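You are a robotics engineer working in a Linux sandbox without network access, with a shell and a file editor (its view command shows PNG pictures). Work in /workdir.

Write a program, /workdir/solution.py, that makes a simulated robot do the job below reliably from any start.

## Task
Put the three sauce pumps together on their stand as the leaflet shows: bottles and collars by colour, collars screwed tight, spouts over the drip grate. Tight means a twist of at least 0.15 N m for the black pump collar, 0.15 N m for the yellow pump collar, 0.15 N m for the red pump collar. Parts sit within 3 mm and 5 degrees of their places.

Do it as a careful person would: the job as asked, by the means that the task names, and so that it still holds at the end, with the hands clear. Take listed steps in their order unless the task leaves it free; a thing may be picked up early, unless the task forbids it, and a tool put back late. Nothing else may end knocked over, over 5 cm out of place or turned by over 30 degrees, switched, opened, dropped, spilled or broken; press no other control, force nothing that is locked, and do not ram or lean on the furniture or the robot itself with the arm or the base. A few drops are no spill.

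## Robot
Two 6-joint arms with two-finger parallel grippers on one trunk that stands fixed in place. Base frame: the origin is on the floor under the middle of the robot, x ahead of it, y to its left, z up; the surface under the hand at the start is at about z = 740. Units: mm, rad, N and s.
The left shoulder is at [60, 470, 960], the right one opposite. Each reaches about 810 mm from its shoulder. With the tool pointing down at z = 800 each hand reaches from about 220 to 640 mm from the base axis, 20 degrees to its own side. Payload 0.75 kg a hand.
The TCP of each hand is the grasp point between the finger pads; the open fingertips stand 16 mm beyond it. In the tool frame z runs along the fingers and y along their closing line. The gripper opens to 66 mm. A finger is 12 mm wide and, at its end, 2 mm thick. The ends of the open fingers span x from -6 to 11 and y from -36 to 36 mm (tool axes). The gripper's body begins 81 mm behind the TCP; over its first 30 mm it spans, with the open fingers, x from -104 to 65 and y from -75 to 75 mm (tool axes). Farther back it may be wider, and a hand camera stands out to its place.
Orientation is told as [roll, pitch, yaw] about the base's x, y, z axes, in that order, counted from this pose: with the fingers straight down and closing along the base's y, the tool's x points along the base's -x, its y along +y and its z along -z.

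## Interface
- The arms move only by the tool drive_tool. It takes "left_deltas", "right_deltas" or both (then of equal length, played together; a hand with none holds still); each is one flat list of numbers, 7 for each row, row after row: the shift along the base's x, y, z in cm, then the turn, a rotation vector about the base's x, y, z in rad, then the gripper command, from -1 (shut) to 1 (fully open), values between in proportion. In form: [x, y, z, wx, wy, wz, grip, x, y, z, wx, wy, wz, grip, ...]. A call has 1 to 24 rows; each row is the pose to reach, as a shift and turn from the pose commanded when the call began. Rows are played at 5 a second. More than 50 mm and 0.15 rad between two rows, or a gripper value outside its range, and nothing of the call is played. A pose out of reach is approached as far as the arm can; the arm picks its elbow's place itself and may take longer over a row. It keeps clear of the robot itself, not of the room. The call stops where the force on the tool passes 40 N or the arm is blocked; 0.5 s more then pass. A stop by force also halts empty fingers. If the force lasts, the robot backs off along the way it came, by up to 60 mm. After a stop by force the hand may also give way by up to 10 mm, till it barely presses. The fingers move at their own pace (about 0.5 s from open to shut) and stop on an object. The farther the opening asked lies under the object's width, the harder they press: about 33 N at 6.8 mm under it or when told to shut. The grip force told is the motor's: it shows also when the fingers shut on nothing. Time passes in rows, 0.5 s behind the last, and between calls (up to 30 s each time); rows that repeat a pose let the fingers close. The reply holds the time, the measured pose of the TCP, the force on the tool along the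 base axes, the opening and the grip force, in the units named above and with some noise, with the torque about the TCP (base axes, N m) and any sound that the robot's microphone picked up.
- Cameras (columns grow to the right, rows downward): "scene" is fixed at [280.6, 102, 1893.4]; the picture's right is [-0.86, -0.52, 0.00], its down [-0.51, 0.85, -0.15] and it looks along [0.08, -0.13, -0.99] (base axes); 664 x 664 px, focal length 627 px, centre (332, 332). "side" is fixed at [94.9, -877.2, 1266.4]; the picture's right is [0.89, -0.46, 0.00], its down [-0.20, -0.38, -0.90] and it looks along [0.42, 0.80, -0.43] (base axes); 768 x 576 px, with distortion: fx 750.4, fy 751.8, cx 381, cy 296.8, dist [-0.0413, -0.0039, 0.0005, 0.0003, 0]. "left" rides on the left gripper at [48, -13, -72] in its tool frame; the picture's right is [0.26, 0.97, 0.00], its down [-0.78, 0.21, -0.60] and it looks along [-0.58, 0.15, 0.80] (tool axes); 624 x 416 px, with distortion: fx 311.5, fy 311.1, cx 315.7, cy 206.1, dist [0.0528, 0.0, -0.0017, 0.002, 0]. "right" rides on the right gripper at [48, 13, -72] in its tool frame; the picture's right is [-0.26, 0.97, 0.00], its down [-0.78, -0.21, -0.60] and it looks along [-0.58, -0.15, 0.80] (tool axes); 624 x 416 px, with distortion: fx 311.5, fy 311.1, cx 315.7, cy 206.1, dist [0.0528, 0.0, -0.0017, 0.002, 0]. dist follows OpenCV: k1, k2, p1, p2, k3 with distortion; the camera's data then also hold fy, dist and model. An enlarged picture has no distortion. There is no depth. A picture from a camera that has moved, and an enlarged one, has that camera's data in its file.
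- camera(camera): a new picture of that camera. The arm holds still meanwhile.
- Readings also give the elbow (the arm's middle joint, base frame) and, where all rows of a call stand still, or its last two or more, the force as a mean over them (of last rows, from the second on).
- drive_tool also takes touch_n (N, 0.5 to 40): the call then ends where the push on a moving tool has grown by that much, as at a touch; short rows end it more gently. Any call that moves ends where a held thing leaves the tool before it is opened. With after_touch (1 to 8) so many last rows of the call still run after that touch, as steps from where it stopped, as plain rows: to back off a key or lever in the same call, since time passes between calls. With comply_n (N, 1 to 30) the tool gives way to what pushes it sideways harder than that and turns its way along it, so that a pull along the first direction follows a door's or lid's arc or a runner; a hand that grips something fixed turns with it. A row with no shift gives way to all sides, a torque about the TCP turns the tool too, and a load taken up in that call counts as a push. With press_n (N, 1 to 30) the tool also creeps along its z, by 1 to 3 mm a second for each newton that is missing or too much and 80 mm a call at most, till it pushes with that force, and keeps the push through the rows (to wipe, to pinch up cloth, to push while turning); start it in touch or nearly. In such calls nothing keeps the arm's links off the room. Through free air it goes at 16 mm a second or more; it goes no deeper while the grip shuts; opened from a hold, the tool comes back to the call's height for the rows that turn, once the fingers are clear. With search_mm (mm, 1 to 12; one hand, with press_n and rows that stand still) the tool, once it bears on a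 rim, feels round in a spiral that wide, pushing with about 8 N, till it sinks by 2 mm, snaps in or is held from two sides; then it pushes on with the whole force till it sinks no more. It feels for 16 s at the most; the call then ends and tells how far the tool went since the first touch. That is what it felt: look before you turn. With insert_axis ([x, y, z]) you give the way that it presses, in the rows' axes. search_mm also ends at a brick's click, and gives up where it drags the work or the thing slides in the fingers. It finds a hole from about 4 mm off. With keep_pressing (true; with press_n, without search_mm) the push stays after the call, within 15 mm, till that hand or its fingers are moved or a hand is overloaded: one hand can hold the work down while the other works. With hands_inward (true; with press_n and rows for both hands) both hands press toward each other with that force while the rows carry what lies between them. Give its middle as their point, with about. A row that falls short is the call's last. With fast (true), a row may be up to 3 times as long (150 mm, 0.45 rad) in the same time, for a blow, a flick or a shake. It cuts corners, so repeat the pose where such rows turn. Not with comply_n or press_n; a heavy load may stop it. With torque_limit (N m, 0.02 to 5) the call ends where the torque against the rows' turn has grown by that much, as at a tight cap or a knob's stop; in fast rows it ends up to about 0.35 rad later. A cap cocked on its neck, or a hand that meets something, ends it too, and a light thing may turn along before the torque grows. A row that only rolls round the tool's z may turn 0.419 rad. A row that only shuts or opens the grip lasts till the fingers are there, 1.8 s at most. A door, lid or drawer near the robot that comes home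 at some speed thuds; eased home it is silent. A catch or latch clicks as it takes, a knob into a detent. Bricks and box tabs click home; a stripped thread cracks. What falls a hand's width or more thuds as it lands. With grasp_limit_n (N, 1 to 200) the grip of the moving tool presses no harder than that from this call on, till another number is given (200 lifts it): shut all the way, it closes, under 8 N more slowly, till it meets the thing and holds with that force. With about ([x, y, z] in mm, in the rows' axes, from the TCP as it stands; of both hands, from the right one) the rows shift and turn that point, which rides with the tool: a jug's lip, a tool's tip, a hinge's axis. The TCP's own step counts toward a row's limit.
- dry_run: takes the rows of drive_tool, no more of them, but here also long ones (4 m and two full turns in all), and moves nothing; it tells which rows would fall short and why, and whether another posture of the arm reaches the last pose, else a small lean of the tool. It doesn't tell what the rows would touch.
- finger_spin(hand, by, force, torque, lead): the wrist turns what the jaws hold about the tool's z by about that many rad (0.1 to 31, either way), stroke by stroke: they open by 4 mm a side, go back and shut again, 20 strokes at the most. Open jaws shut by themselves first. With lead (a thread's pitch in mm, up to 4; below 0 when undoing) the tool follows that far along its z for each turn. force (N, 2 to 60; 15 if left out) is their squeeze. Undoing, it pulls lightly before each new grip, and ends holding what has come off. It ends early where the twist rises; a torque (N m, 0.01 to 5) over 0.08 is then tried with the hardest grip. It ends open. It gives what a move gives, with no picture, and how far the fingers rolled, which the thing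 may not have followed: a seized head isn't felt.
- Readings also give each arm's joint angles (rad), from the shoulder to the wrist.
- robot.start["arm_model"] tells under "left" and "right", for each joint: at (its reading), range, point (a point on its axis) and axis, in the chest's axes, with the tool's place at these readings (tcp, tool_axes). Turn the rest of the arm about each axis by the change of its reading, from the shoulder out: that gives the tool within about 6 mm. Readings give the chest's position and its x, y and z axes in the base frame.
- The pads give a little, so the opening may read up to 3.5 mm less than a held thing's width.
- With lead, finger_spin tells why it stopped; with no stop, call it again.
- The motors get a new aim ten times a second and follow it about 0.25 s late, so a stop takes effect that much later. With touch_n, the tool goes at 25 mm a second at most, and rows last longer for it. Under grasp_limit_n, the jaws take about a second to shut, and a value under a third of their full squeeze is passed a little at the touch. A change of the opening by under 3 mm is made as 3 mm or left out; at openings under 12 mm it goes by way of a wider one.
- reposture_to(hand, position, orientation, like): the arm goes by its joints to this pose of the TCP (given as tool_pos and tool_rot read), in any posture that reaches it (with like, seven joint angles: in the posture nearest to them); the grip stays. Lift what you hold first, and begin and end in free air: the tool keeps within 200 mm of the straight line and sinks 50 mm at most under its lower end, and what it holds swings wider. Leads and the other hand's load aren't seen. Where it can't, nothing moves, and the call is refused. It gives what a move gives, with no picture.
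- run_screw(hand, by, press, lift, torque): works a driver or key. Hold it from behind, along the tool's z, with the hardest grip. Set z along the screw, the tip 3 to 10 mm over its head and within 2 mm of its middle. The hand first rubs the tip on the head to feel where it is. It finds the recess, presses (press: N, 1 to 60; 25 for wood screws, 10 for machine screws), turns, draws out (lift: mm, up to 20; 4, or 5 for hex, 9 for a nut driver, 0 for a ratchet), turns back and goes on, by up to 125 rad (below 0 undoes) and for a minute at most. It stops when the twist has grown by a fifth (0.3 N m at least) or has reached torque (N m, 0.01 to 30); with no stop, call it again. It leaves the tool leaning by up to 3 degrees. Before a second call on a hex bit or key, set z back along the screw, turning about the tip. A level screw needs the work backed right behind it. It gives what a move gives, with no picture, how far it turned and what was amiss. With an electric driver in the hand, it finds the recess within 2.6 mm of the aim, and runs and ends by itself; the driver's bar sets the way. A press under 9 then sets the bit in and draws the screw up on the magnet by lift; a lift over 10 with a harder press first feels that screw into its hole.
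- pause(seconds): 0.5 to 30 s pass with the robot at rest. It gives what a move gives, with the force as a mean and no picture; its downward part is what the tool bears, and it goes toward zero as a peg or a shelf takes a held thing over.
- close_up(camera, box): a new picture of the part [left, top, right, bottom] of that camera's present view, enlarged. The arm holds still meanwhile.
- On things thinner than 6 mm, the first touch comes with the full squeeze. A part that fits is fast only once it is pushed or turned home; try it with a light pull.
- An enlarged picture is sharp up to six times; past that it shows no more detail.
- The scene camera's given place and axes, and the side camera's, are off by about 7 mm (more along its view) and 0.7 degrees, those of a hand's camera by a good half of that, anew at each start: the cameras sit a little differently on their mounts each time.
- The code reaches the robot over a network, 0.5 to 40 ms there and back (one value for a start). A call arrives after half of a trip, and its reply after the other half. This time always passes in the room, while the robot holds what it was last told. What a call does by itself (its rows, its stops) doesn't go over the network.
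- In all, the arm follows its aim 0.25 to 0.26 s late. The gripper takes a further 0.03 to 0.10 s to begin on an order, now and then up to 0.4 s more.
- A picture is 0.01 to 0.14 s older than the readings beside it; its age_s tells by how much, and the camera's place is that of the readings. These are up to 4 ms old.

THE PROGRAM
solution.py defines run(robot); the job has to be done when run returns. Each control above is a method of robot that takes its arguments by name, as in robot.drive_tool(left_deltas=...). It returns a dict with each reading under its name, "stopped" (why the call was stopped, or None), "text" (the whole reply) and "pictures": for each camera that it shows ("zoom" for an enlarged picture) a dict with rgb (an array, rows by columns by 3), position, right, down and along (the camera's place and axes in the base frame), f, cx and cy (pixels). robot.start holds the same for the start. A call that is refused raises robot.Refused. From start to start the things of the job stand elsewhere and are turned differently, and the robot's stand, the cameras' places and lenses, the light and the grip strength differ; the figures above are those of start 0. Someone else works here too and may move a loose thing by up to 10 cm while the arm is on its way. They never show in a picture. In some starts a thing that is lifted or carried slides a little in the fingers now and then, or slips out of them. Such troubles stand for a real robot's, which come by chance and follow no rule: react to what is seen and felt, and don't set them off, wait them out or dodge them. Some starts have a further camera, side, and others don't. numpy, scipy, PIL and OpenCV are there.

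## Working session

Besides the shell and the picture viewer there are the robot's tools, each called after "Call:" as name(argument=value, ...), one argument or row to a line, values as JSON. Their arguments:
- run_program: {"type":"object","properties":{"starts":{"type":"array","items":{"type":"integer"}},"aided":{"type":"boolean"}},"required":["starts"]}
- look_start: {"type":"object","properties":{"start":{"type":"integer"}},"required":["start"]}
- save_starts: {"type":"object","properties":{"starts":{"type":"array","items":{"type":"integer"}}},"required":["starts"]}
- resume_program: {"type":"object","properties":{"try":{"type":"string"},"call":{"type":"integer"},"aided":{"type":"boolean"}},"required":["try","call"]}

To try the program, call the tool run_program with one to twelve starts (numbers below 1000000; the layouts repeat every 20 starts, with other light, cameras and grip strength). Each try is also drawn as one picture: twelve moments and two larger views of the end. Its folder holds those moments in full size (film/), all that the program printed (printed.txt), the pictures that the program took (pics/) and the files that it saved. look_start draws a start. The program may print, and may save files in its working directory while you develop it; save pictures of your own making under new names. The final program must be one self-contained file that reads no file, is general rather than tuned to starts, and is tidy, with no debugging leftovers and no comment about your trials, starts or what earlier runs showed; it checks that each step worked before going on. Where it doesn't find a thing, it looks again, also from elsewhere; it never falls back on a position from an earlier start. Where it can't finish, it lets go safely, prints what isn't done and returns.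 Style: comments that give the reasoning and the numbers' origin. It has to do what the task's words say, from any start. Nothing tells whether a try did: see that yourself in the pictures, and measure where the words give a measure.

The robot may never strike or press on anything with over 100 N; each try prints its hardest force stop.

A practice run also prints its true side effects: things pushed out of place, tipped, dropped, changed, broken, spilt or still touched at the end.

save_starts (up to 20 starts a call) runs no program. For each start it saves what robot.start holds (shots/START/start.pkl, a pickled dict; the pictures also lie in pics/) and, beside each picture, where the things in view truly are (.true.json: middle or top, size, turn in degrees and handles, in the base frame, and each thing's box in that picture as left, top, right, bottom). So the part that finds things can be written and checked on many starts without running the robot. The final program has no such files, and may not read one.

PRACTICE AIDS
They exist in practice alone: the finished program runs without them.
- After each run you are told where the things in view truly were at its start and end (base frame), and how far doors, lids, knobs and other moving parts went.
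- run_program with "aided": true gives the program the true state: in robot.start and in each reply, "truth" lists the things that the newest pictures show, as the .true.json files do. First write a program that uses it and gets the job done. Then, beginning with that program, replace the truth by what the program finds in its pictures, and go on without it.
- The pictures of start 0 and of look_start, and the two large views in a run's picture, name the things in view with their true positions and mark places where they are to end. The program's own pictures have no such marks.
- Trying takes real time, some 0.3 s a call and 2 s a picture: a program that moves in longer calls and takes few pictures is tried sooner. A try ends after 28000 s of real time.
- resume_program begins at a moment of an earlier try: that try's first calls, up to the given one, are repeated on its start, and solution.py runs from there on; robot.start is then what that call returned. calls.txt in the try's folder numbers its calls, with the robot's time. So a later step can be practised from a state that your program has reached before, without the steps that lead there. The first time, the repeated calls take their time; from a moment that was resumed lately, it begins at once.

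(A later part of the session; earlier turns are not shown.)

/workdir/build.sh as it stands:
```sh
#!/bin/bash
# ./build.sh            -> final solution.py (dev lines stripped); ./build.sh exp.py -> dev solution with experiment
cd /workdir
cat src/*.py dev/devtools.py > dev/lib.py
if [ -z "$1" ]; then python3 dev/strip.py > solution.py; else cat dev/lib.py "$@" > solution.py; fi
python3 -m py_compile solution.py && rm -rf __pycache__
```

```bash
cd /workdir; cat src/j_job.py dev/devtools.py dev/j1.py dev/j2.py dev/strip.py dev/ed.py dev/lg.sh
```

```text
# ---------------------------------------------------------------------------
# Screwing the collars, turning the spouts, and the job as a whole
# ---------------------------------------------------------------------------

ROLL = np.eye(6)[5]
TIGHT = 0.3  # N m as read: the 0.15 asked for, and as much again for the wrist's friction and the noise
STEPS = [(GUTTER, None), (GRATE, None), *itertools.product((BOTTLE, BARREL, SPRING, COLLAR, HEAD), POCKETS)]


def plumb(arm, point, roll, lean=0.0):
    """The posture that has the fingertips about a point, from straight above or pointed outward by so much."""
    R = rotation(np.cross(unit((point - arm.base) * [1, 1, 0]), Z) * lean) @ DOWN
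    return np.r_[posture(arm.base, pose(point - R[:, 2] * TIP[2], R))[:5], roll]


class Job(Fitter):
    def nearer_arm(self, point, opening):
        """The arm to turn something there; the other one makes room."""
        arm = min(self.arms.values(), key=lambda arm: norm((point - arm.base_at_stand)[:2]))
        arm.base, arm.opening = arm.base_at_stand, opening
        self.planner.park(self.planner.other(arm))
        return arm

    # -- the collars ---------------------------------------------------------

    def stroke(self, arm):
        """Roll the wrist through its range, following the thread down. It tells whether the collar
        came tight. Fingers that slip for long walk off the collar, so once the twist rises it goes
        by single rows; wrist, pads and bottle take up one such row with about 0.4 N m."""
        width, rising = arm.width, False
        while arm.q[5] < 2.3:
            step = 0.13 * (ROLL + np.linalg.solve(jacobian(arm.q), np.r_[Z * -PITCH / (2 * np.pi), 0, 0, 0]))
            if rising:
                arm.drive([arm.motors + arm.lag + 0.1 * ROLL] * 3)
            else:
                with contextlib.suppress(Trouble):
                    arm.drive(list(arm.motors + arm.lag + np.arange(1, 11)[:, None] * step), torque_limit=0.15)
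            twist = arm.reply[arm.hand + "_torque"][2]
            note("   turn", rising, round(arm.q[5], 2), twist, arm.lag[5:], arm.width, bool(arm.reply["stopped"]))
            if arm.width < width - 2:
                raise Trouble("the fingers slipped off the collar")
            if rising and twist > TIGHT:
                return True
            rising = bool(arm.reply["stopped"]) or twist > 0.16
        return False

    def screw(self, collar):
        """Screw a collar down that lies on its neck, looking at it before each stroke. One that lies
        cocked is levelled by fingers that close softly along its lean; then it drops onto the thread."""
        seat, hosts = self.world.seat(COLLAR, collar.pump), self.hosts(COLLAR, collar.pump)
        neck, tight, levellings = seat[:3, 3], False, 0
        arm = self.nearer_arm(neck, 54)
        self.planner.travel(arm, plumb(arm, neck + Z * (THREAD + 27), -2.6))
        for _ in range(10):
            fits = []
            for guess in collar.T, shifted(seat, Z * THREAD):
                fits.append(self.locate(collar, lambda: guess, [(arm, None)], hosts, neck, neck, 55, [1.2, 1.2, 3], 0.15))
                T, score = max(fits, key=lambda f: f[1])
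                if score > 0.38:
                    break
            note("check", "collar", round(score, 2), gap(seat, T) * [1, 1, 1, 57, 57, 57])
            if score < 0.25:
                if not collar.turned:
                    collar.lose()
                raise Trouble(f"the {collar.name} is not on its neck")
            collar.T, height, cocked = T, T[2, 3] - neck[2], angle(T[:3, 2], Z) > 0.13
            # A look from above tells the height to a few mm only; the turns that it took count too.
            if tight and height < (5.5 if collar.turned > 9 else 2.5):
                collar.T, collar.done = seat, True
                return
            levellings += cocked
            if levellings > 2 and not collar.turned:
                collar.loose_at(T)
                raise Trouble(f"the {collar.name} lies cocked on its neck")
            roll = -2.6 + cocked * ((heading(arm.tool[:3, 1]) - heading(T[:3, 2]) + arm.q[5] + 2.6) % np.pi)
            arm.roll(roll)
            arm.close_in(forward(arm.base, plumb(arm, neck + Z * (np.clip(height, 0, THREAD + 3) + 7), roll)), stride=3)
            arm.grip(0, grasp_limit_n=3 if cocked else 17)
            tight = not cocked and 34 < arm.width < 38.2 and self.stroke(arm)
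            collar.turned += (arm.q[5] - roll) * (arm.q[5] > roll + 0.1)
            arm.grip(54, grasp_limit_n=200)
            arm.rise(20)
            arm.make_sure()
        raise Trouble(f"the {collar.name} does not screw down")

    # -- the heads -----------------------------------------------------------

    def spout_turn(self, head):
        """The turn that brings a spout over the grate: the short way, unless another head is in that.
        The scene camera finds the cap first, and then the spout on its round about it."""
        seat = self.world.seat(HEAD, head.pump)
        self.planner.park(*self.arms.values())
        picture = self.scene.picture(apply(seat, Z * 53), 85)
        T = fit(CAP, seat, [picture], freedom([3, 3, 0.1], 0.001))
        T = max((T @ pose(R=rz(a)) for a in np.arange(0, 2 * np.pi, 0.01)), key=lambda each: picture.agreement(SPOUT, each, [(CAP, T)]))
        T = polish(HEAD.shape, T, [picture], freedom([1, 1, 0.1], [0.03, 0.03, 0.02]))
        score, short = picture.agreement(SPOUT, T, [(CAP, T)]), wrap(heading(seat[:3, 0]) - heading(T[:3, 0]))
        note("check", "head", "spout", round(score, 2), round(np.degrees(short), 1))
        show("spout", [picture], [(HEAD.shape, T)])
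        if score < 0.25:
            head.lose()
            raise Trouble(f"there is no head on the {head.pump} pump")
        head.T = seat @ pose(R=rz(-short))
        heads = [(part.shape, part.T) for part in self.world.parts if part.fitted and part.kind is HEAD and part is not head]
        free = all(clearance([(head.shape, seat @ pose(R=rz(-a)))], heads, 3) >= 3 for a in np.linspace(0, short, 25)[:-2])
        return short if free or abs(short) < 0.5 else short - np.sign(short) * 2 * np.pi

    def aim_spout(self, head):
        """The head turns freely, so a light grip on its cap does, and the hand may lean a little where
        the arm would else be stretched."""
        seat, hosts = self.world.seat(HEAD, head.pump), self.hosts(HEAD, head.pump)
        cap = apply(seat, Z * 48)
        for _ in range(6):
            by = np.clip(self.spout_turn(head), -2.5, 2.5)
            if abs(by) < rad(1.8):
                head.done = True
                return
            arm = self.nearer_arm(cap, 50)
            lean = np.clip((norm((cap - arm.base)[:2]) - 550) / 200, 0, 0.13)
            roll = by / 2 + wrap(heading(forward(0, plumb(arm, cap, 0, lean))[:3, 1]) - heading(head.T[:3, 0]) - by / 2, np.pi)
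            self.planner.travel(arm, plumb(arm, cap + Z * 22, roll, lean))
            T, score = self.locate(head, lambda: head.T, [(arm, None)], hosts, seat[:3, 3], cap, 70, [1.2, 1.2, 3], 0.03)
            high = (T - seat)[2, 3] * (score > 0.25)
            arm.close_in(forward(arm.base, plumb(arm, cap + Z * high, roll, lean)), stride=3)
            arm.grip(0, grasp_limit_n=6)
            note("  cap", round(score, 2), round(high, 1), arm.width, round(lean, 2))
            if 23 < arm.width < 28:
                arm.roll(arm.q[5] - by)
                head.T = turn_about(cap, rz(by)) @ head.T
            arm.grip(50, grasp_limit_n=200)
            arm.rise(25)
        raise Trouble(f"the spout of the {head.pump} pump does not stay over the grate")

    # -- the whole -----------------------------------------------------------

    def open_steps(self):
        parts = [(kind, pump, self.world and self.world.fitted(kind, pump)) for kind, pump in STEPS]
        return [(kind, pump) for kind, pump, part in parts if not (part and part.done)]

    def advance(self, kind, pump):
        """Do what comes next for this place."""
        part, holder = self.world.fitted(kind, pump), next((arm for arm in self.arms.values() if arm.load), None)
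        if holder and holder.load.kind is kind and not part:
            self.insert(holder, pump)
        elif holder:
            self.put_aside(holder)
        elif not part:
            self.fetch(kind, pump)
        elif kind is COLLAR:
            self.screw(part)
        else:
            self.aim_spout(part)

    def fit_part(self, kind, pump):
        for _ in range(8):
            if (kind, pump) not in self.open_steps():
                return
            self.advance(kind, pump)
        raise Trouble(f"the {kind.name} cannot be brought to its place")

    def free_hands(self, keep):
        """After a mishap: let go of what is fixed or gone, and set a part down unless it is to be kept."""
        for arm in self.arms.values():
            arm.read(self.robot.pause(seconds=0.5))
            if arm.load and arm.width < 2.5:
                arm.load.T = arm.carried
                arm.load.lose()
                arm.load = None
            if arm.load and arm.load.kind is STAND:
                self.let_go(arm)
            elif arm.load:
                self.lift(arm)
                if not keep:
                    self.put_aside(arm)
            elif arm.opening < 5:
                arm.grip(min(arm.width + 14, OPEN), grasp_limit_n=200)
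                self.draw_back(arm)

    def persist(self, action, *arguments):
        """Try an action up to eight times, taking stock after each mishap. Every second time, what
        is held is set down and taken anew."""
        for attempt in range(8):
            try:
                if attempt and self.world:
                    self.free_hands(keep=attempt % 2)
                    self.survey()
                return action(*arguments)
            except Exception as error:
                print(f"{action.__name__}: {error}")
                note("TROUBLE", action.__name__, error)
        raise Trouble("it went wrong eight times")

    def review(self):
        """A head may have been turned while its neighbour was fitted."""
        for pump in POCKETS:
            head = self.world.fitted(HEAD, pump)
            if head and abs(self.spout_turn(head)) > rad(2.5):
                head.done = False

    def do(self):
        for action in self.prepare, self.take_stock, self.place_stand:
            self.persist(action)
            checkpoint(self, action.__name__)
        for _ in range(3):
            for kind, pump in self.open_steps():
                self.persist(self.fit_part, kind, pump)
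                checkpoint(self, f"{kind.name}-{pump}")
            self.persist(self.review)
            if not self.open_steps():
                return

    def leave(self):
        for attempt in range(3):
                self.free_hands(keep=False)
                return self.planner.park(*self.arms.values())


def run(robot):
    job = Job(robot)
    try:
        job.do()
    except Trouble as trouble:
        print(f"Giving up: {trouble}.")
    job.leave()
    left = [kind.name + f" ({pump} pump)" * bool(pump) for kind, pump in job.open_steps()]
    print("Not done: " + ", ".join(left) if left else "The three pumps are together on their stand.")


# ---- dev only ----
import pickle, time, os, sys
class Rec:
    """Wraps the robot: logs calls, times and truth."""
    def __init__(self, robot):
        self._r=robot; self.start=robot.start; self.Refused=robot.Refused; self.n=0; self.log=open('trace.txt','a'); self.t=robot.start.get('t',0); self.truth=robot.start.get('truth')
    def __getattr__(self,name):
        f=getattr(self._r,name)
        def call(**kw):
            self.n+=1
            r=f(**kw)
            self.t=r.get('t',self.t)
            if r.get('truth'): self.truth=r['truth']
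            extra=[l for l in r['text'].split('\n') if not l.startswith(('left_','right_','t:','chest','left joints allow','right joints allow'))]
            opts={k:(v if not k.endswith('deltas') else len(v)//7) for k,v in kw.items() if k not in('box','like','orientation')}
            hs=[h for h in SIDE if h+'_deltas' in kw or kw.get('hand')==h]
            st=' '.join(f"{h[0]}:{r[h+'_tool_pos']} F{r[h+'_wrist_force']} w{r[h+'_width']}" for h in hs if h+'_tool_pos' in r)
            self.log.write(f"#{self.n} t{self.t} {name} {opts} {st} {r['stopped'] or ''} {extra if name not in ('camera','close_up') else ''}\n"); self.log.flush()
            return r
        return call
def plain(o):
    if isinstance(o,Picture): return {'__pic__':{k:plain(v) for k,v in o.__dict__.items() if k in ('T','focal','centre','rgb','size','motors','tool','hand','width','hands')}}
    if isinstance(o,dict): return {k:plain(v) for k,v in o.items()}
    if isinstance(o,(list,tuple)): return [plain(v) for v in o]
    return o
def unplain(o):
    if isinstance(o,dict) and '__pic__' in o:
        p=Picture.__new__(Picture); p.__dict__.update(o['__pic__']); p.blockers=[]; p.stripes={}; p.known=[]; p.covered=[]; p.white=None
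        if hasattr(p,'K'): p.focal=p.K[0,0]; p.centre=p.K[:2,2]-.5+(.5*p.focal/311.5 if hasattr(p,'hand') else 0)
        if hasattr(p,'tool'): p.blockers=fingers(p.tool,p.width)
        return p
    if isinstance(o,dict): return {k:unplain(v) for k,v in o.items()}
    if isinstance(o,list): return [unplain(v) for v in o]
    return o
def save(name,obj):
    pickle.dump(plain(obj),open(name+'.pkl','wb'))
def load(f): return unplain(pickle.load(open(f,'rb')))
def cal_state(scene,arms): return dict(scene=scene.whole.T,**{h:(a.offsets,a.mount,a.told_mount) for h,a in arms.items()})
np.set_printoptions(precision=2,suppress=True,linewidth=170)

_log=None; _shown=0; _robot=None
def note(*words):
    global _log
    if _log is None: _log=open('log.txt','a')
    print(f"[{_robot.n if _robot else 0} t{_robot.t if _robot else 0:.0f} c{time.process_time():.0f}]",*words,file=_log,flush=True)
def drawn(P,items,count=900):
    im=np.uint8(255*(P.rgb/255)**.8)
    for k,(s,T) in enumerate(items):
        pts,_=P.outline(s,T,[o for j,o in enumerate(items) if j!=k],count if k==0 else count//2)
        for u in P.pixels(pts): im[int(np.clip(round(u[1]),0,im.shape[0]-1)),int(np.clip(round(u[0]),0,im.shape[1]-1))]=(0,255,0) if k==0 else (0,200,255)
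    return im
def show(name,pictures,shapes):
    global _shown
    _shown+=1; os.makedirs('show',exist_ok=True); tag=f'show/{_robot.n if _robot else 0:04d}_{name}'
    cv2.imwrite(tag+'.jpg',np.hstack([drawn(P,shapes) for P in pictures])[:,:,::-1],[cv2.IMWRITE_JPEG_QUALITY,90])
    pickle.dump(dict(pics=[(cv2.imencode('.png',P.rgb)[1],P.focal,P.centre,P.T,[(ALLSHAPES.index(s),T) for s,T in P.blockers]) for P in pictures],
                     shapes=[(ALLSHAPES.index(s),T) for s,T in shapes if s in ALLSHAPES],
                     world=[(ALLSHAPES.index(s),T) for s,T in _robot.job.world.shapes()] if _robot else []),open(tag+'.pkl','wb'))
KINDS=[STAND,GUTTER,GRATE,BOTTLE,BARREL,SPRING,COLLAR,HEAD,BOARD,RACK,LEAFLET]
ALLSHAPES=[k.shape for k in KINDS]+FINGERS+[PALM,ARM_TUBE]+[k.landmark for k in KINDS]
def unshow(f):
    d=pickle.load(open(f,'rb')); g=lambda l:[(ALLSHAPES[i],T) for i,T in l]
    return [Picture(cv2.imdecode(b,1),f,c,T,g(bl)) for b,f,c,T,bl in d['pics']],g(d['shapes']),g(d['world'])
def checkpoint(job,name,**extra):
    w=job.world; os.makedirs('state',exist_ok=True)
    arms={h:{k:(w.things.index(v) if isinstance(v,Thing) else v) for k,v in a.__dict__.items() if k not in('robot','lens','reply')} for h,a in job.arms.items()}
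    things=[{k:(bool(v) if k=='view' else v) for k,v in t.__dict__.items() if k not in('kind','shape')} for t in w.things]
    lens={h:(a.lens.focal,a.lens.centre,a.lens.size) for h,a in job.arms.items()}
    W=job.scene.whole
    pickle.dump(dict(arms=arms,things=things,lens=lens,front=w.front,scene=(W.focal,W.centre,W.size,W.T),extra=extra,truth=_robot.truth),open(f'state/{_robot.n:04d}_{name}.pkl','wb'))
    note('CHECKPOINT',name,_robot.n)
def restore(robot,f):
    d=pickle.load(open(f,'rb')); job=Job.__new__(Job); job.robot=robot
    blank=lambda f,c,size,T: Picture(np.zeros((size[1],size[0],3),np.uint8),f,c,T)
    job.scene=SceneCamera.__new__(SceneCamera); job.scene.robot=robot; job.scene.whole=blank(*d['scene'])
    job.world=w=World(job.scene,d['things'][0]['T']); w.front=d['front']
    for t,s in zip(w.things,d['things']):
        t.__dict__.update({k:v for k,v in s.items() if k!='tint'})
        if 'turned' not in s:
            t.done=t.fitted and (t.kind is not HEAD or s.get('done',False))
            if not s.get('view'): t.score=0
    job.arms={}
    for h,s in d['arms'].items():
        a=job.arms[h]=Arm.__new__(Arm); a.__dict__.update(s); a.robot=robot; a.sure=s.get('sure',False); a.way=s.get('way',np.zeros(6)); a.lens=blank(*d['lens'][h],np.eye(4))
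        a.load=None if a.load is None else w.things[a.load]
    job.planner=Planner(w,job.arms)
    return job,d['extra']
def begin(robot,state=None):
    global _robot
    _robot=robot=Rec(robot)
    if state:
        robot.n=int(os.path.basename(state)[:4]); job,extra=restore(robot,state)
    else: job,extra=Job(robot),{}
    robot.job=job
    return job,extra

_note=note
def verdict(job):
    r=job.robot.camera(camera='scene')
    if r.get('truth'): pickle.dump(r['truth'],open('end.pkl','wb'))
def note(*words):
    if words and words[0]=='TROUBLE':
        import traceback
        if not isinstance(words[2],Trouble): words+=(traceback.format_exc(),)
        else: words+=([f.name for f in traceback.extract_tb(words[2].__traceback__)][1:],)
    if words and words[0] in('sight','check') and _robot and _robot.truth:
        w=_robot.job.world; t={}
        S=[i for i in _robot.truth if i['name']=='sauce stand']
        key=words[1].split()[-1]
        if S: _robot.S=S[0]
        S=getattr(_robot,'S',None)
        if S:
            near=[i for i in _robot.truth if key in i['name'] and norm(np.subtract(i['centre'],S['centre'])[:2])<150]
            words+=('TRUE',[(np.round(rz(-rad(S['yaw']))@(np.subtract(i['centre'],[*S['centre'][:2],740])),1).tolist(),i['yaw']-S['yaw'],i['tilt']) for i in near],)
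    _note(*words)
def run(robot):
    job,_=begin(robot)
    try: job.do()
    except Trouble as t: note('GIVEUP',t)
    job.leave(); note('END',[(k.name,p) for k,p in job.open_steps()]); verdict(job)
import glob
def run(robot):
    run_,call=open('/workdir/dev/resume.txt').read().split()[:2]
    f=sorted(glob.glob(f'/workdir/runs/{run_}/state/{int(call):04d}_*.pkl'))[0]
    job,e=begin(robot,f); A=job.arms; name=f.split('_')[-1][:-4]
    try:
        if name in('prepare',): job.persist(job.take_stock)
        if name in('prepare','stock'): job.persist(job.place_stand)
        for _ in range(2):
            for kind,pump in job.open_steps():
                job.persist(job.fit_part,kind,pump); checkpoint(job,f'{kind.name}-{pump}')
            job.persist(job.review)
            if not job.open_steps(): break
    except Trouble as t: note('GIVEUP',t)
    job.leave(); note('END',[(k.name,p) for k,p in job.open_steps()]); verdict(job)
import glob,re
s=''.join(open(f).read() for f in sorted(glob.glob('/workdir/src/*.py')))
s=re.sub(r'def (note|show|checkpoint)\(.*\):\n    pass\n\n\n','',s)
s=re.sub(r'(?m)^ *(note\(|show\(|checkpoint\(|TRACE).*\n','',s)
print(s,end='')
def sub(f,a,b):
    f='/workdir/src/'+f; s=open(f).read(); assert s.count(a)==1,(f,s.count(a),a); open(f,'w').write(s.replace(a,b))
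def between(f,a,b,new):
    "replace from the start of a up to (not including) b"
    f='/workdir/src/'+f; s=open(f).read(); assert s.count(a)==1,(f,s.count(a),a); i=s.index(a); j=s.index(b,i+1) if b else len(s); open(f,'w').write(s[:i]+new+s[j:])
#!/bin/bash
# dev/lg.sh RUN from to [width] : compact log between two call numbers
awk -v a=$2 -v b=$3 '{n=substr($1,2)+0; if ($1 ~ /^\[/) keep=(n>=a && n<=b); if (keep) print}' /workdir/runs/$1/log.txt | grep -v -e '  register' -e '  locate' -e '  base' -e '  both' -e '  resync' -e '  miss' -e '  seated' | sed -e 's/ t[0-9]* c[0-9]*\]/]/' -e 's/  */ /g' | cut -c1-${4:-150}
```

```bash
cd /workdir; cat dev/off.py dev/s4.py dev/s3.py dev/sh.py; ls runs | tail -40; ls dev
```

```text
import sys,glob; sys.path.insert(0,'/workdir/dev')
from lib import *
import lib
lib.note=lambda *a:None
def state(run,call):
    fs=sorted(glob.glob(f'/workdir/runs/{run}/state/*.pkl')); f=[f for f in fs if int(os.path.basename(f)[:4])<=call][-1]
    job,e=restore(None,f); job.truth=pickle.load(open(f,'rb'))['truth']; return job,e
def topview(job,extra=(),name='/workdir/pics/a.png',lo=(150,-650),hi=(900,700),s=1.0):
    im=np.full((int((hi[0]-lo[0])*s),int((hi[1]-lo[1])*s),3),255,np.uint8)
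    for k,(sh,T) in enumerate([*job.world.shapes(),*extra]):
        for h in sh.hulls:
            p=apply(T,h.points); px=np.int32(np.c_[hi[1]-p[:,1],hi[0]-p[:,0]]*s)
            cv2.polylines(im,[cv2.convexHull(px)],True,(0,0,0) if k<len(job.world.shapes()) else (0,0,255))
    cv2.imwrite(name,im)
LAYOUTS=[f'050_start{40+k}' for k in range(10)]+[f'049_start{30+k}' for k in range(10)]
def truthname(t): return {'stand':'sauce stand','gutter':'drip gutter','grate':'drip grate','bottle':f'{t.colour} sauce bottle','collar':f'{t.colour} pump collar'}.get(t.kind.name,'pump '+t.kind.name)
def compare(job,truth):
    out=[]
    w=job.world; off=None
    for t in [w.stand,*w.parts]:
        c=[i for i in truth if i['name']==truthname(t)]
        if t.T is None: out.append((t.name,'lost')); continue
        if not c: continue
        i=min(c,key=lambda i:norm(np.subtract(i['centre'],t.middle)[:2])); d=np.subtract(i['centre'],t.middle); tilt=np.degrees(angle(t.T[:3,2],Z))
        if t.kind is SPRING: tilt=min(tilt,180-tilt); i=dict(i,tilt=min(i['tilt'],180-i['tilt']))
        if norm(d[:2])>22 or abs(d[2])>7 or abs(tilt-i['tilt'])>14: out.append((t.name,np.round(d).tolist(),round(tilt),i['tilt'],round(float(t.score),2)))
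    return out
LOOKS=[f'051_start{k}' for k in (60,61,62,65,67,69,73,74,75,77)]
def unpack(p):
    b,f,c,T,bl=p; return Picture(cv2.imdecode(b,1),f,c,T.copy(),[(ALLSHAPES[i],M) for i,M in bl])
def looks(run):
    job,_=state(run,999); d=pickle.load(open(f'/workdir/runs/{run}/looks.pkl','rb')); return job,d
def tile(ims,cols,size=(312,208),name='/workdir/pics/a.png'):
    ims=[cv2.resize(i if i.ndim==3 else np.dstack([i]*3),size,interpolation=cv2.INTER_AREA) for i in ims]
    while len(ims)%cols: ims.append(0*ims[0])
    cv2.imwrite(name,np.vstack([np.hstack(ims[k:k+cols]) for k in range(0,len(ims),cols)])[:,:,::-1])
from off import *
import multiprocessing as mp, time
def one(r):
    job,d=looks(r); w=job.world; out=[]; ims=[]
    S=d['truth'][0]; off=np.subtract(S['centre'],w.stand.middle)*[1,1,0]
    for l in d['looks']:
        t=w.parts[l['k']]; pics=[unpack(p) for p in l['pics']]
        if len(sys.argv)>1 and t.kind.name not in sys.argv[1:]: continue
        keep=t.T,t.guesses
        if l['true'] and l['T'] is not t.T and norm((l['T']-t.T)[:3,3])>1: t.T,t.guesses=l['T'],[l['T']]
        logs=[]; lib.note=lambda *a: logs.append(a)
        t0=time.process_time(); s,T=w.identify(t,pics,w.shapes(t)); dt=time.process_time()-t0
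        t.T,t.guesses=keep
        mid=apply(T,t.shape.middle); c=[i for i in d['truth'] if i['name']==truthname(t)]
        i=min(c,key=lambda i:norm(np.subtract(i['centre'],mid))); e=np.subtract(i['centre'],mid)-off; tilt=np.degrees(angle(T[:3,2],Z)); tt=i['tilt']
        if t.kind is SPRING: tilt,tt=min(tilt,180-tilt),min(tt,180-tt)
        bad=abs(e[2])>4.5 or abs(tilt-tt)>5 or norm(e[:2])>9
        out.append((r[-2:],t.name,l['true'],round(float(s),2),bad,np.round(e).astype(int).tolist(),round(tilt),tt,len(logs[0][1]),round(dt,1)))
        pickle.dump(T,open(f'/tmp/id{r[-2:]}_{l["k"]}_{int(l["true"])}.pkl','wb'))
        if bad or s<0.28:
            for P in pics:
                im=drawn(P,[(t.shape,T)],2500); cv2.putText(im,f'{r[-2:]} {t.name} {s:.2f}',(5,40),0,1.3,(255,255,255),3); ims.append(im)
    return out,ims
if __name__=='__main__':
    rows=[];ims=[]
    with mp.Pool(2) as p:
        for o,i in p.imap(one,LOOKS): rows+=o; ims+=i
    for k in KINDS[1:8]:
        rr=[x for x in rows if x[1].endswith(k.name) and x[2]]
        if rr: print(k.name,len(rr),'scores',np.percentile([x[3] for x in rr],[0,10,50,90]),'trials',np.mean([x[8] for x in rr]).round(1),'s',np.mean([x[9] for x in rr]).round(1),'dz',np.percentile([x[5][2] for x in rr],[10,50,90]))
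    for x in rows:
        if x[4] or x[3]<0.28 or not x[2]: print(x)
    if ims: tile(ims[:36],6,(260,173))
from off import *
import multiprocessing as mp, time
def one(L):
    r=LAYOUTS[L]; job,_=state(r,999); d=load(f'runs/{r}/tiles.pkl'); w0=job.world
    w=job.world=World(job.scene,w0.leaflet.T); t0=time.process_time(); w.survey(d['tiles'])
    pickle.dump([(t.T,t.guesses,t.score) for t in w.things],open(f'/tmp/surv{L}.pkl','wb'))
    return f"{L} {time.process_time()-t0:.0f}s {compare(job,d['truth'])} low {[(t.name,round(float(t.score),2)) for t in w.parts if t.score<0.35]} spr {[round(float(t.score),2) for t in w.parts[-3:]]}"
if __name__=='__main__':
    lib.BLACKLIMIT=float(sys.argv[1])
    with mp.Pool(2) as p:
        for s in p.imap(one,[int(a) for a in sys.argv[2:]] or range(20)): print(s.replace('.0,',',').replace('.0]',']'),flush=True)
import sys,glob,cv2,numpy as np
run=sys.argv[1]; ims=[]
for n in sys.argv[2:]:
    for f in sorted(glob.glob(f'/workdir/runs/{run}/show/{int(n):04d}_*.jpg')):
        im=cv2.imread(f)
        for k in range(0,im.shape[1],624):
            p=im[:416,k:k+624].copy(); cv2.putText(p,f.split('/')[-1][:-4],(4,16),0,.55,(255,255,255),2); ims.append(cv2.copyMakeBorder(p,0,416-p.shape[0],0,624-p.shape[1],0))
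cols=2 if len(ims)<=4 else 3
while len(ims)%cols: ims.append(0*ims[0])
cv2.imwrite('/workdir/pics/a.png',np.vstack([np.hstack(ims[k:k+cols]) for k in range(0,len(ims),cols)]))
044_start5
045_start5
046_start5
047_start5
048_start20
048_start21
048_start22
048_start23
048_start24
048_start26
049_start30
049_start31
049_start32
049_start33
049_start34
049_start35
049_start36
049_start37
049_start38
049_start39
050_start40
050_start41
050_start42
050_start43
050_start44
050_start45
050_start46
050_start47
050_start48
050_start49
051_start60
051_start61
051_start62
051_start65
051_start67
051_start69
051_start73
051_start74
051_start75
051_start77
__pycache__
an1.py
an10.py
an11.py
an12.py
an13.py
an14.py
an15.py
an16.py
an17.py
an18.py
an19.py
an2.py
an20.py
an21.py
an22.py
an23.py
an24.py
an3.py
an30.py
an31.py
an32.py
an33.py
an4.py
an40.py
an5.py
an6.py
an7.py
an8.py
an9.py
devtools.py
dims.py
e1.py
e10.py
e11.py
e12.py
e13.py
e14.py
e15.py
e16.py
e17.py
e18.py
e19.py
e2.py
e20.py
e3.py
e4.py
e5.py
e6.py
e7.py
e8.py
e9.py
ed.py
j1.py
j2.py
kin.py
lg.sh
lib.py
m1.py
m2.py
m3.py
m4.py
m5.py
m6.py
m7.py
m9.py
off.py
p1.py
p2.py
p3.py
p4.py
r1.py
r2.py
resume.txt
s1.py
s2.py
s3.py
s4.py
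s5.py
sh.py
strip.py
v1.py
x1.py
x2.py
x3.py
```

```bash
cd /workdir; ./build.sh dev/j1.py; cp dev/lib.py /tmp/lib_s4.py; (time python3 dev/s4.py) > /tmp/s4.txt 2>&1 & sleep 2; echo started; cat dev/e20.py
```

```text
started
def truthname(t): return {'stand':'sauce stand','gutter':'drip gutter','grate':'drip grate','bottle':f'{t.tint} sauce bottle','collar':f'{t.tint} pump collar'}.get(t.kind.name,'pump '+t.kind.name)
def run(robot):
    job,_=begin(robot); job.prepare()
    tiles=job.scene.tiles(*EVERYWHERE); truth=job.robot.camera(camera='scene')['truth']
    w=job.world; w.survey(tiles)
    for arm in job.arms.values():
        with contextlib.suppress(Trouble): job.look_at(w.stand,[arm]); arm.base_at_stand=arm.base
    checkpoint(job,'surveyed')
    pack=lambda P:(cv2.imencode('.png',P.rgb)[1],P.focal,P.centre,P.T,[(ALLSHAPES.index(s),T) for s,T in P.blockers])
    out=[]; used=[]
    for k,t in enumerate(w.parts):
        if t.kind in(COLLAR,) and t.tint!='black' or t.T is None: continue
        c=[i for i in truth if i['name']==truthname(t)]
        def taken(i): return any(norm(np.subtract(i['centre'],u.middle)[:2])<25 for u in w.parts if u.kind is t.kind and u.T is not None)
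        i=min(c,key=lambda i:norm(np.subtract(i['centre'],t.middle)[:2]),default=None); places=[t.T]
        if i is not None and norm(np.subtract(i['centre'],t.middle)[:2])>32:
            places+=[shifted(t.T,np.subtract(j['centre'],t.middle)) for j in c if not taken(j)][:1]
        for T in places:
            shape=t.kind.landmark; marks=apply(T,shape.core[:12]); mid=apply(T,shape.middle)
            arm=min(job.arms.values(),key=lambda a:norm(a.base-mid)); pics=[]; across=None
            for slant in (0.5,0.7):
                q,cost=job.planner.viewpoint(arm,marks,130+shape.radius,slant,across,but=t)
                if q is None: continue
                try: job.planner.travel(arm,q)
                except Trouble as e: note('TROUBLE','travel',e); continue
                P=arm.picture(mid,shape.radius+22); pics.append(pack(P)); across=unit((mid-P.eye)*[1,1,0])
                note(t.name,round(cost,2),P.eye-mid)
            out.append(dict(k=k,T=T,pics=pics,hand=arm.hand,true=T is not places[0] or len(places)==1))
    pickle.dump(dict(looks=out,truth=truth,tiles=[pack(P) for P in tiles]),open('looks.pkl','wb'))
    job.planner.park(*job.arms.values())
    if 0<=truth[0]['centre'][1]<=40:
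        arm=job.arms['right']
        for y in (0,-120,-240):
            for z in (880,960,1040,1120):
                for lean in (0,1.1):
                    R=ry(-lean)@DOWN; start=forward(SHOULDER['right'],arm.motors+arm.lag)
                    Ts=[pose([x,y,z],R) for x in range(380,-60,-20)]
                    rows=[float(v) for T in Ts for s in [gap(start,T)] for v in (*s[:3]/10,*s[3:],1)]
                    try: txt=job.robot._r.dry_run(right_deltas=rows)['text']
                    except Exception as e: txt=str(e)
                    note('DRY',y,z,lean,txt[:300].replace('\n',' '))
```

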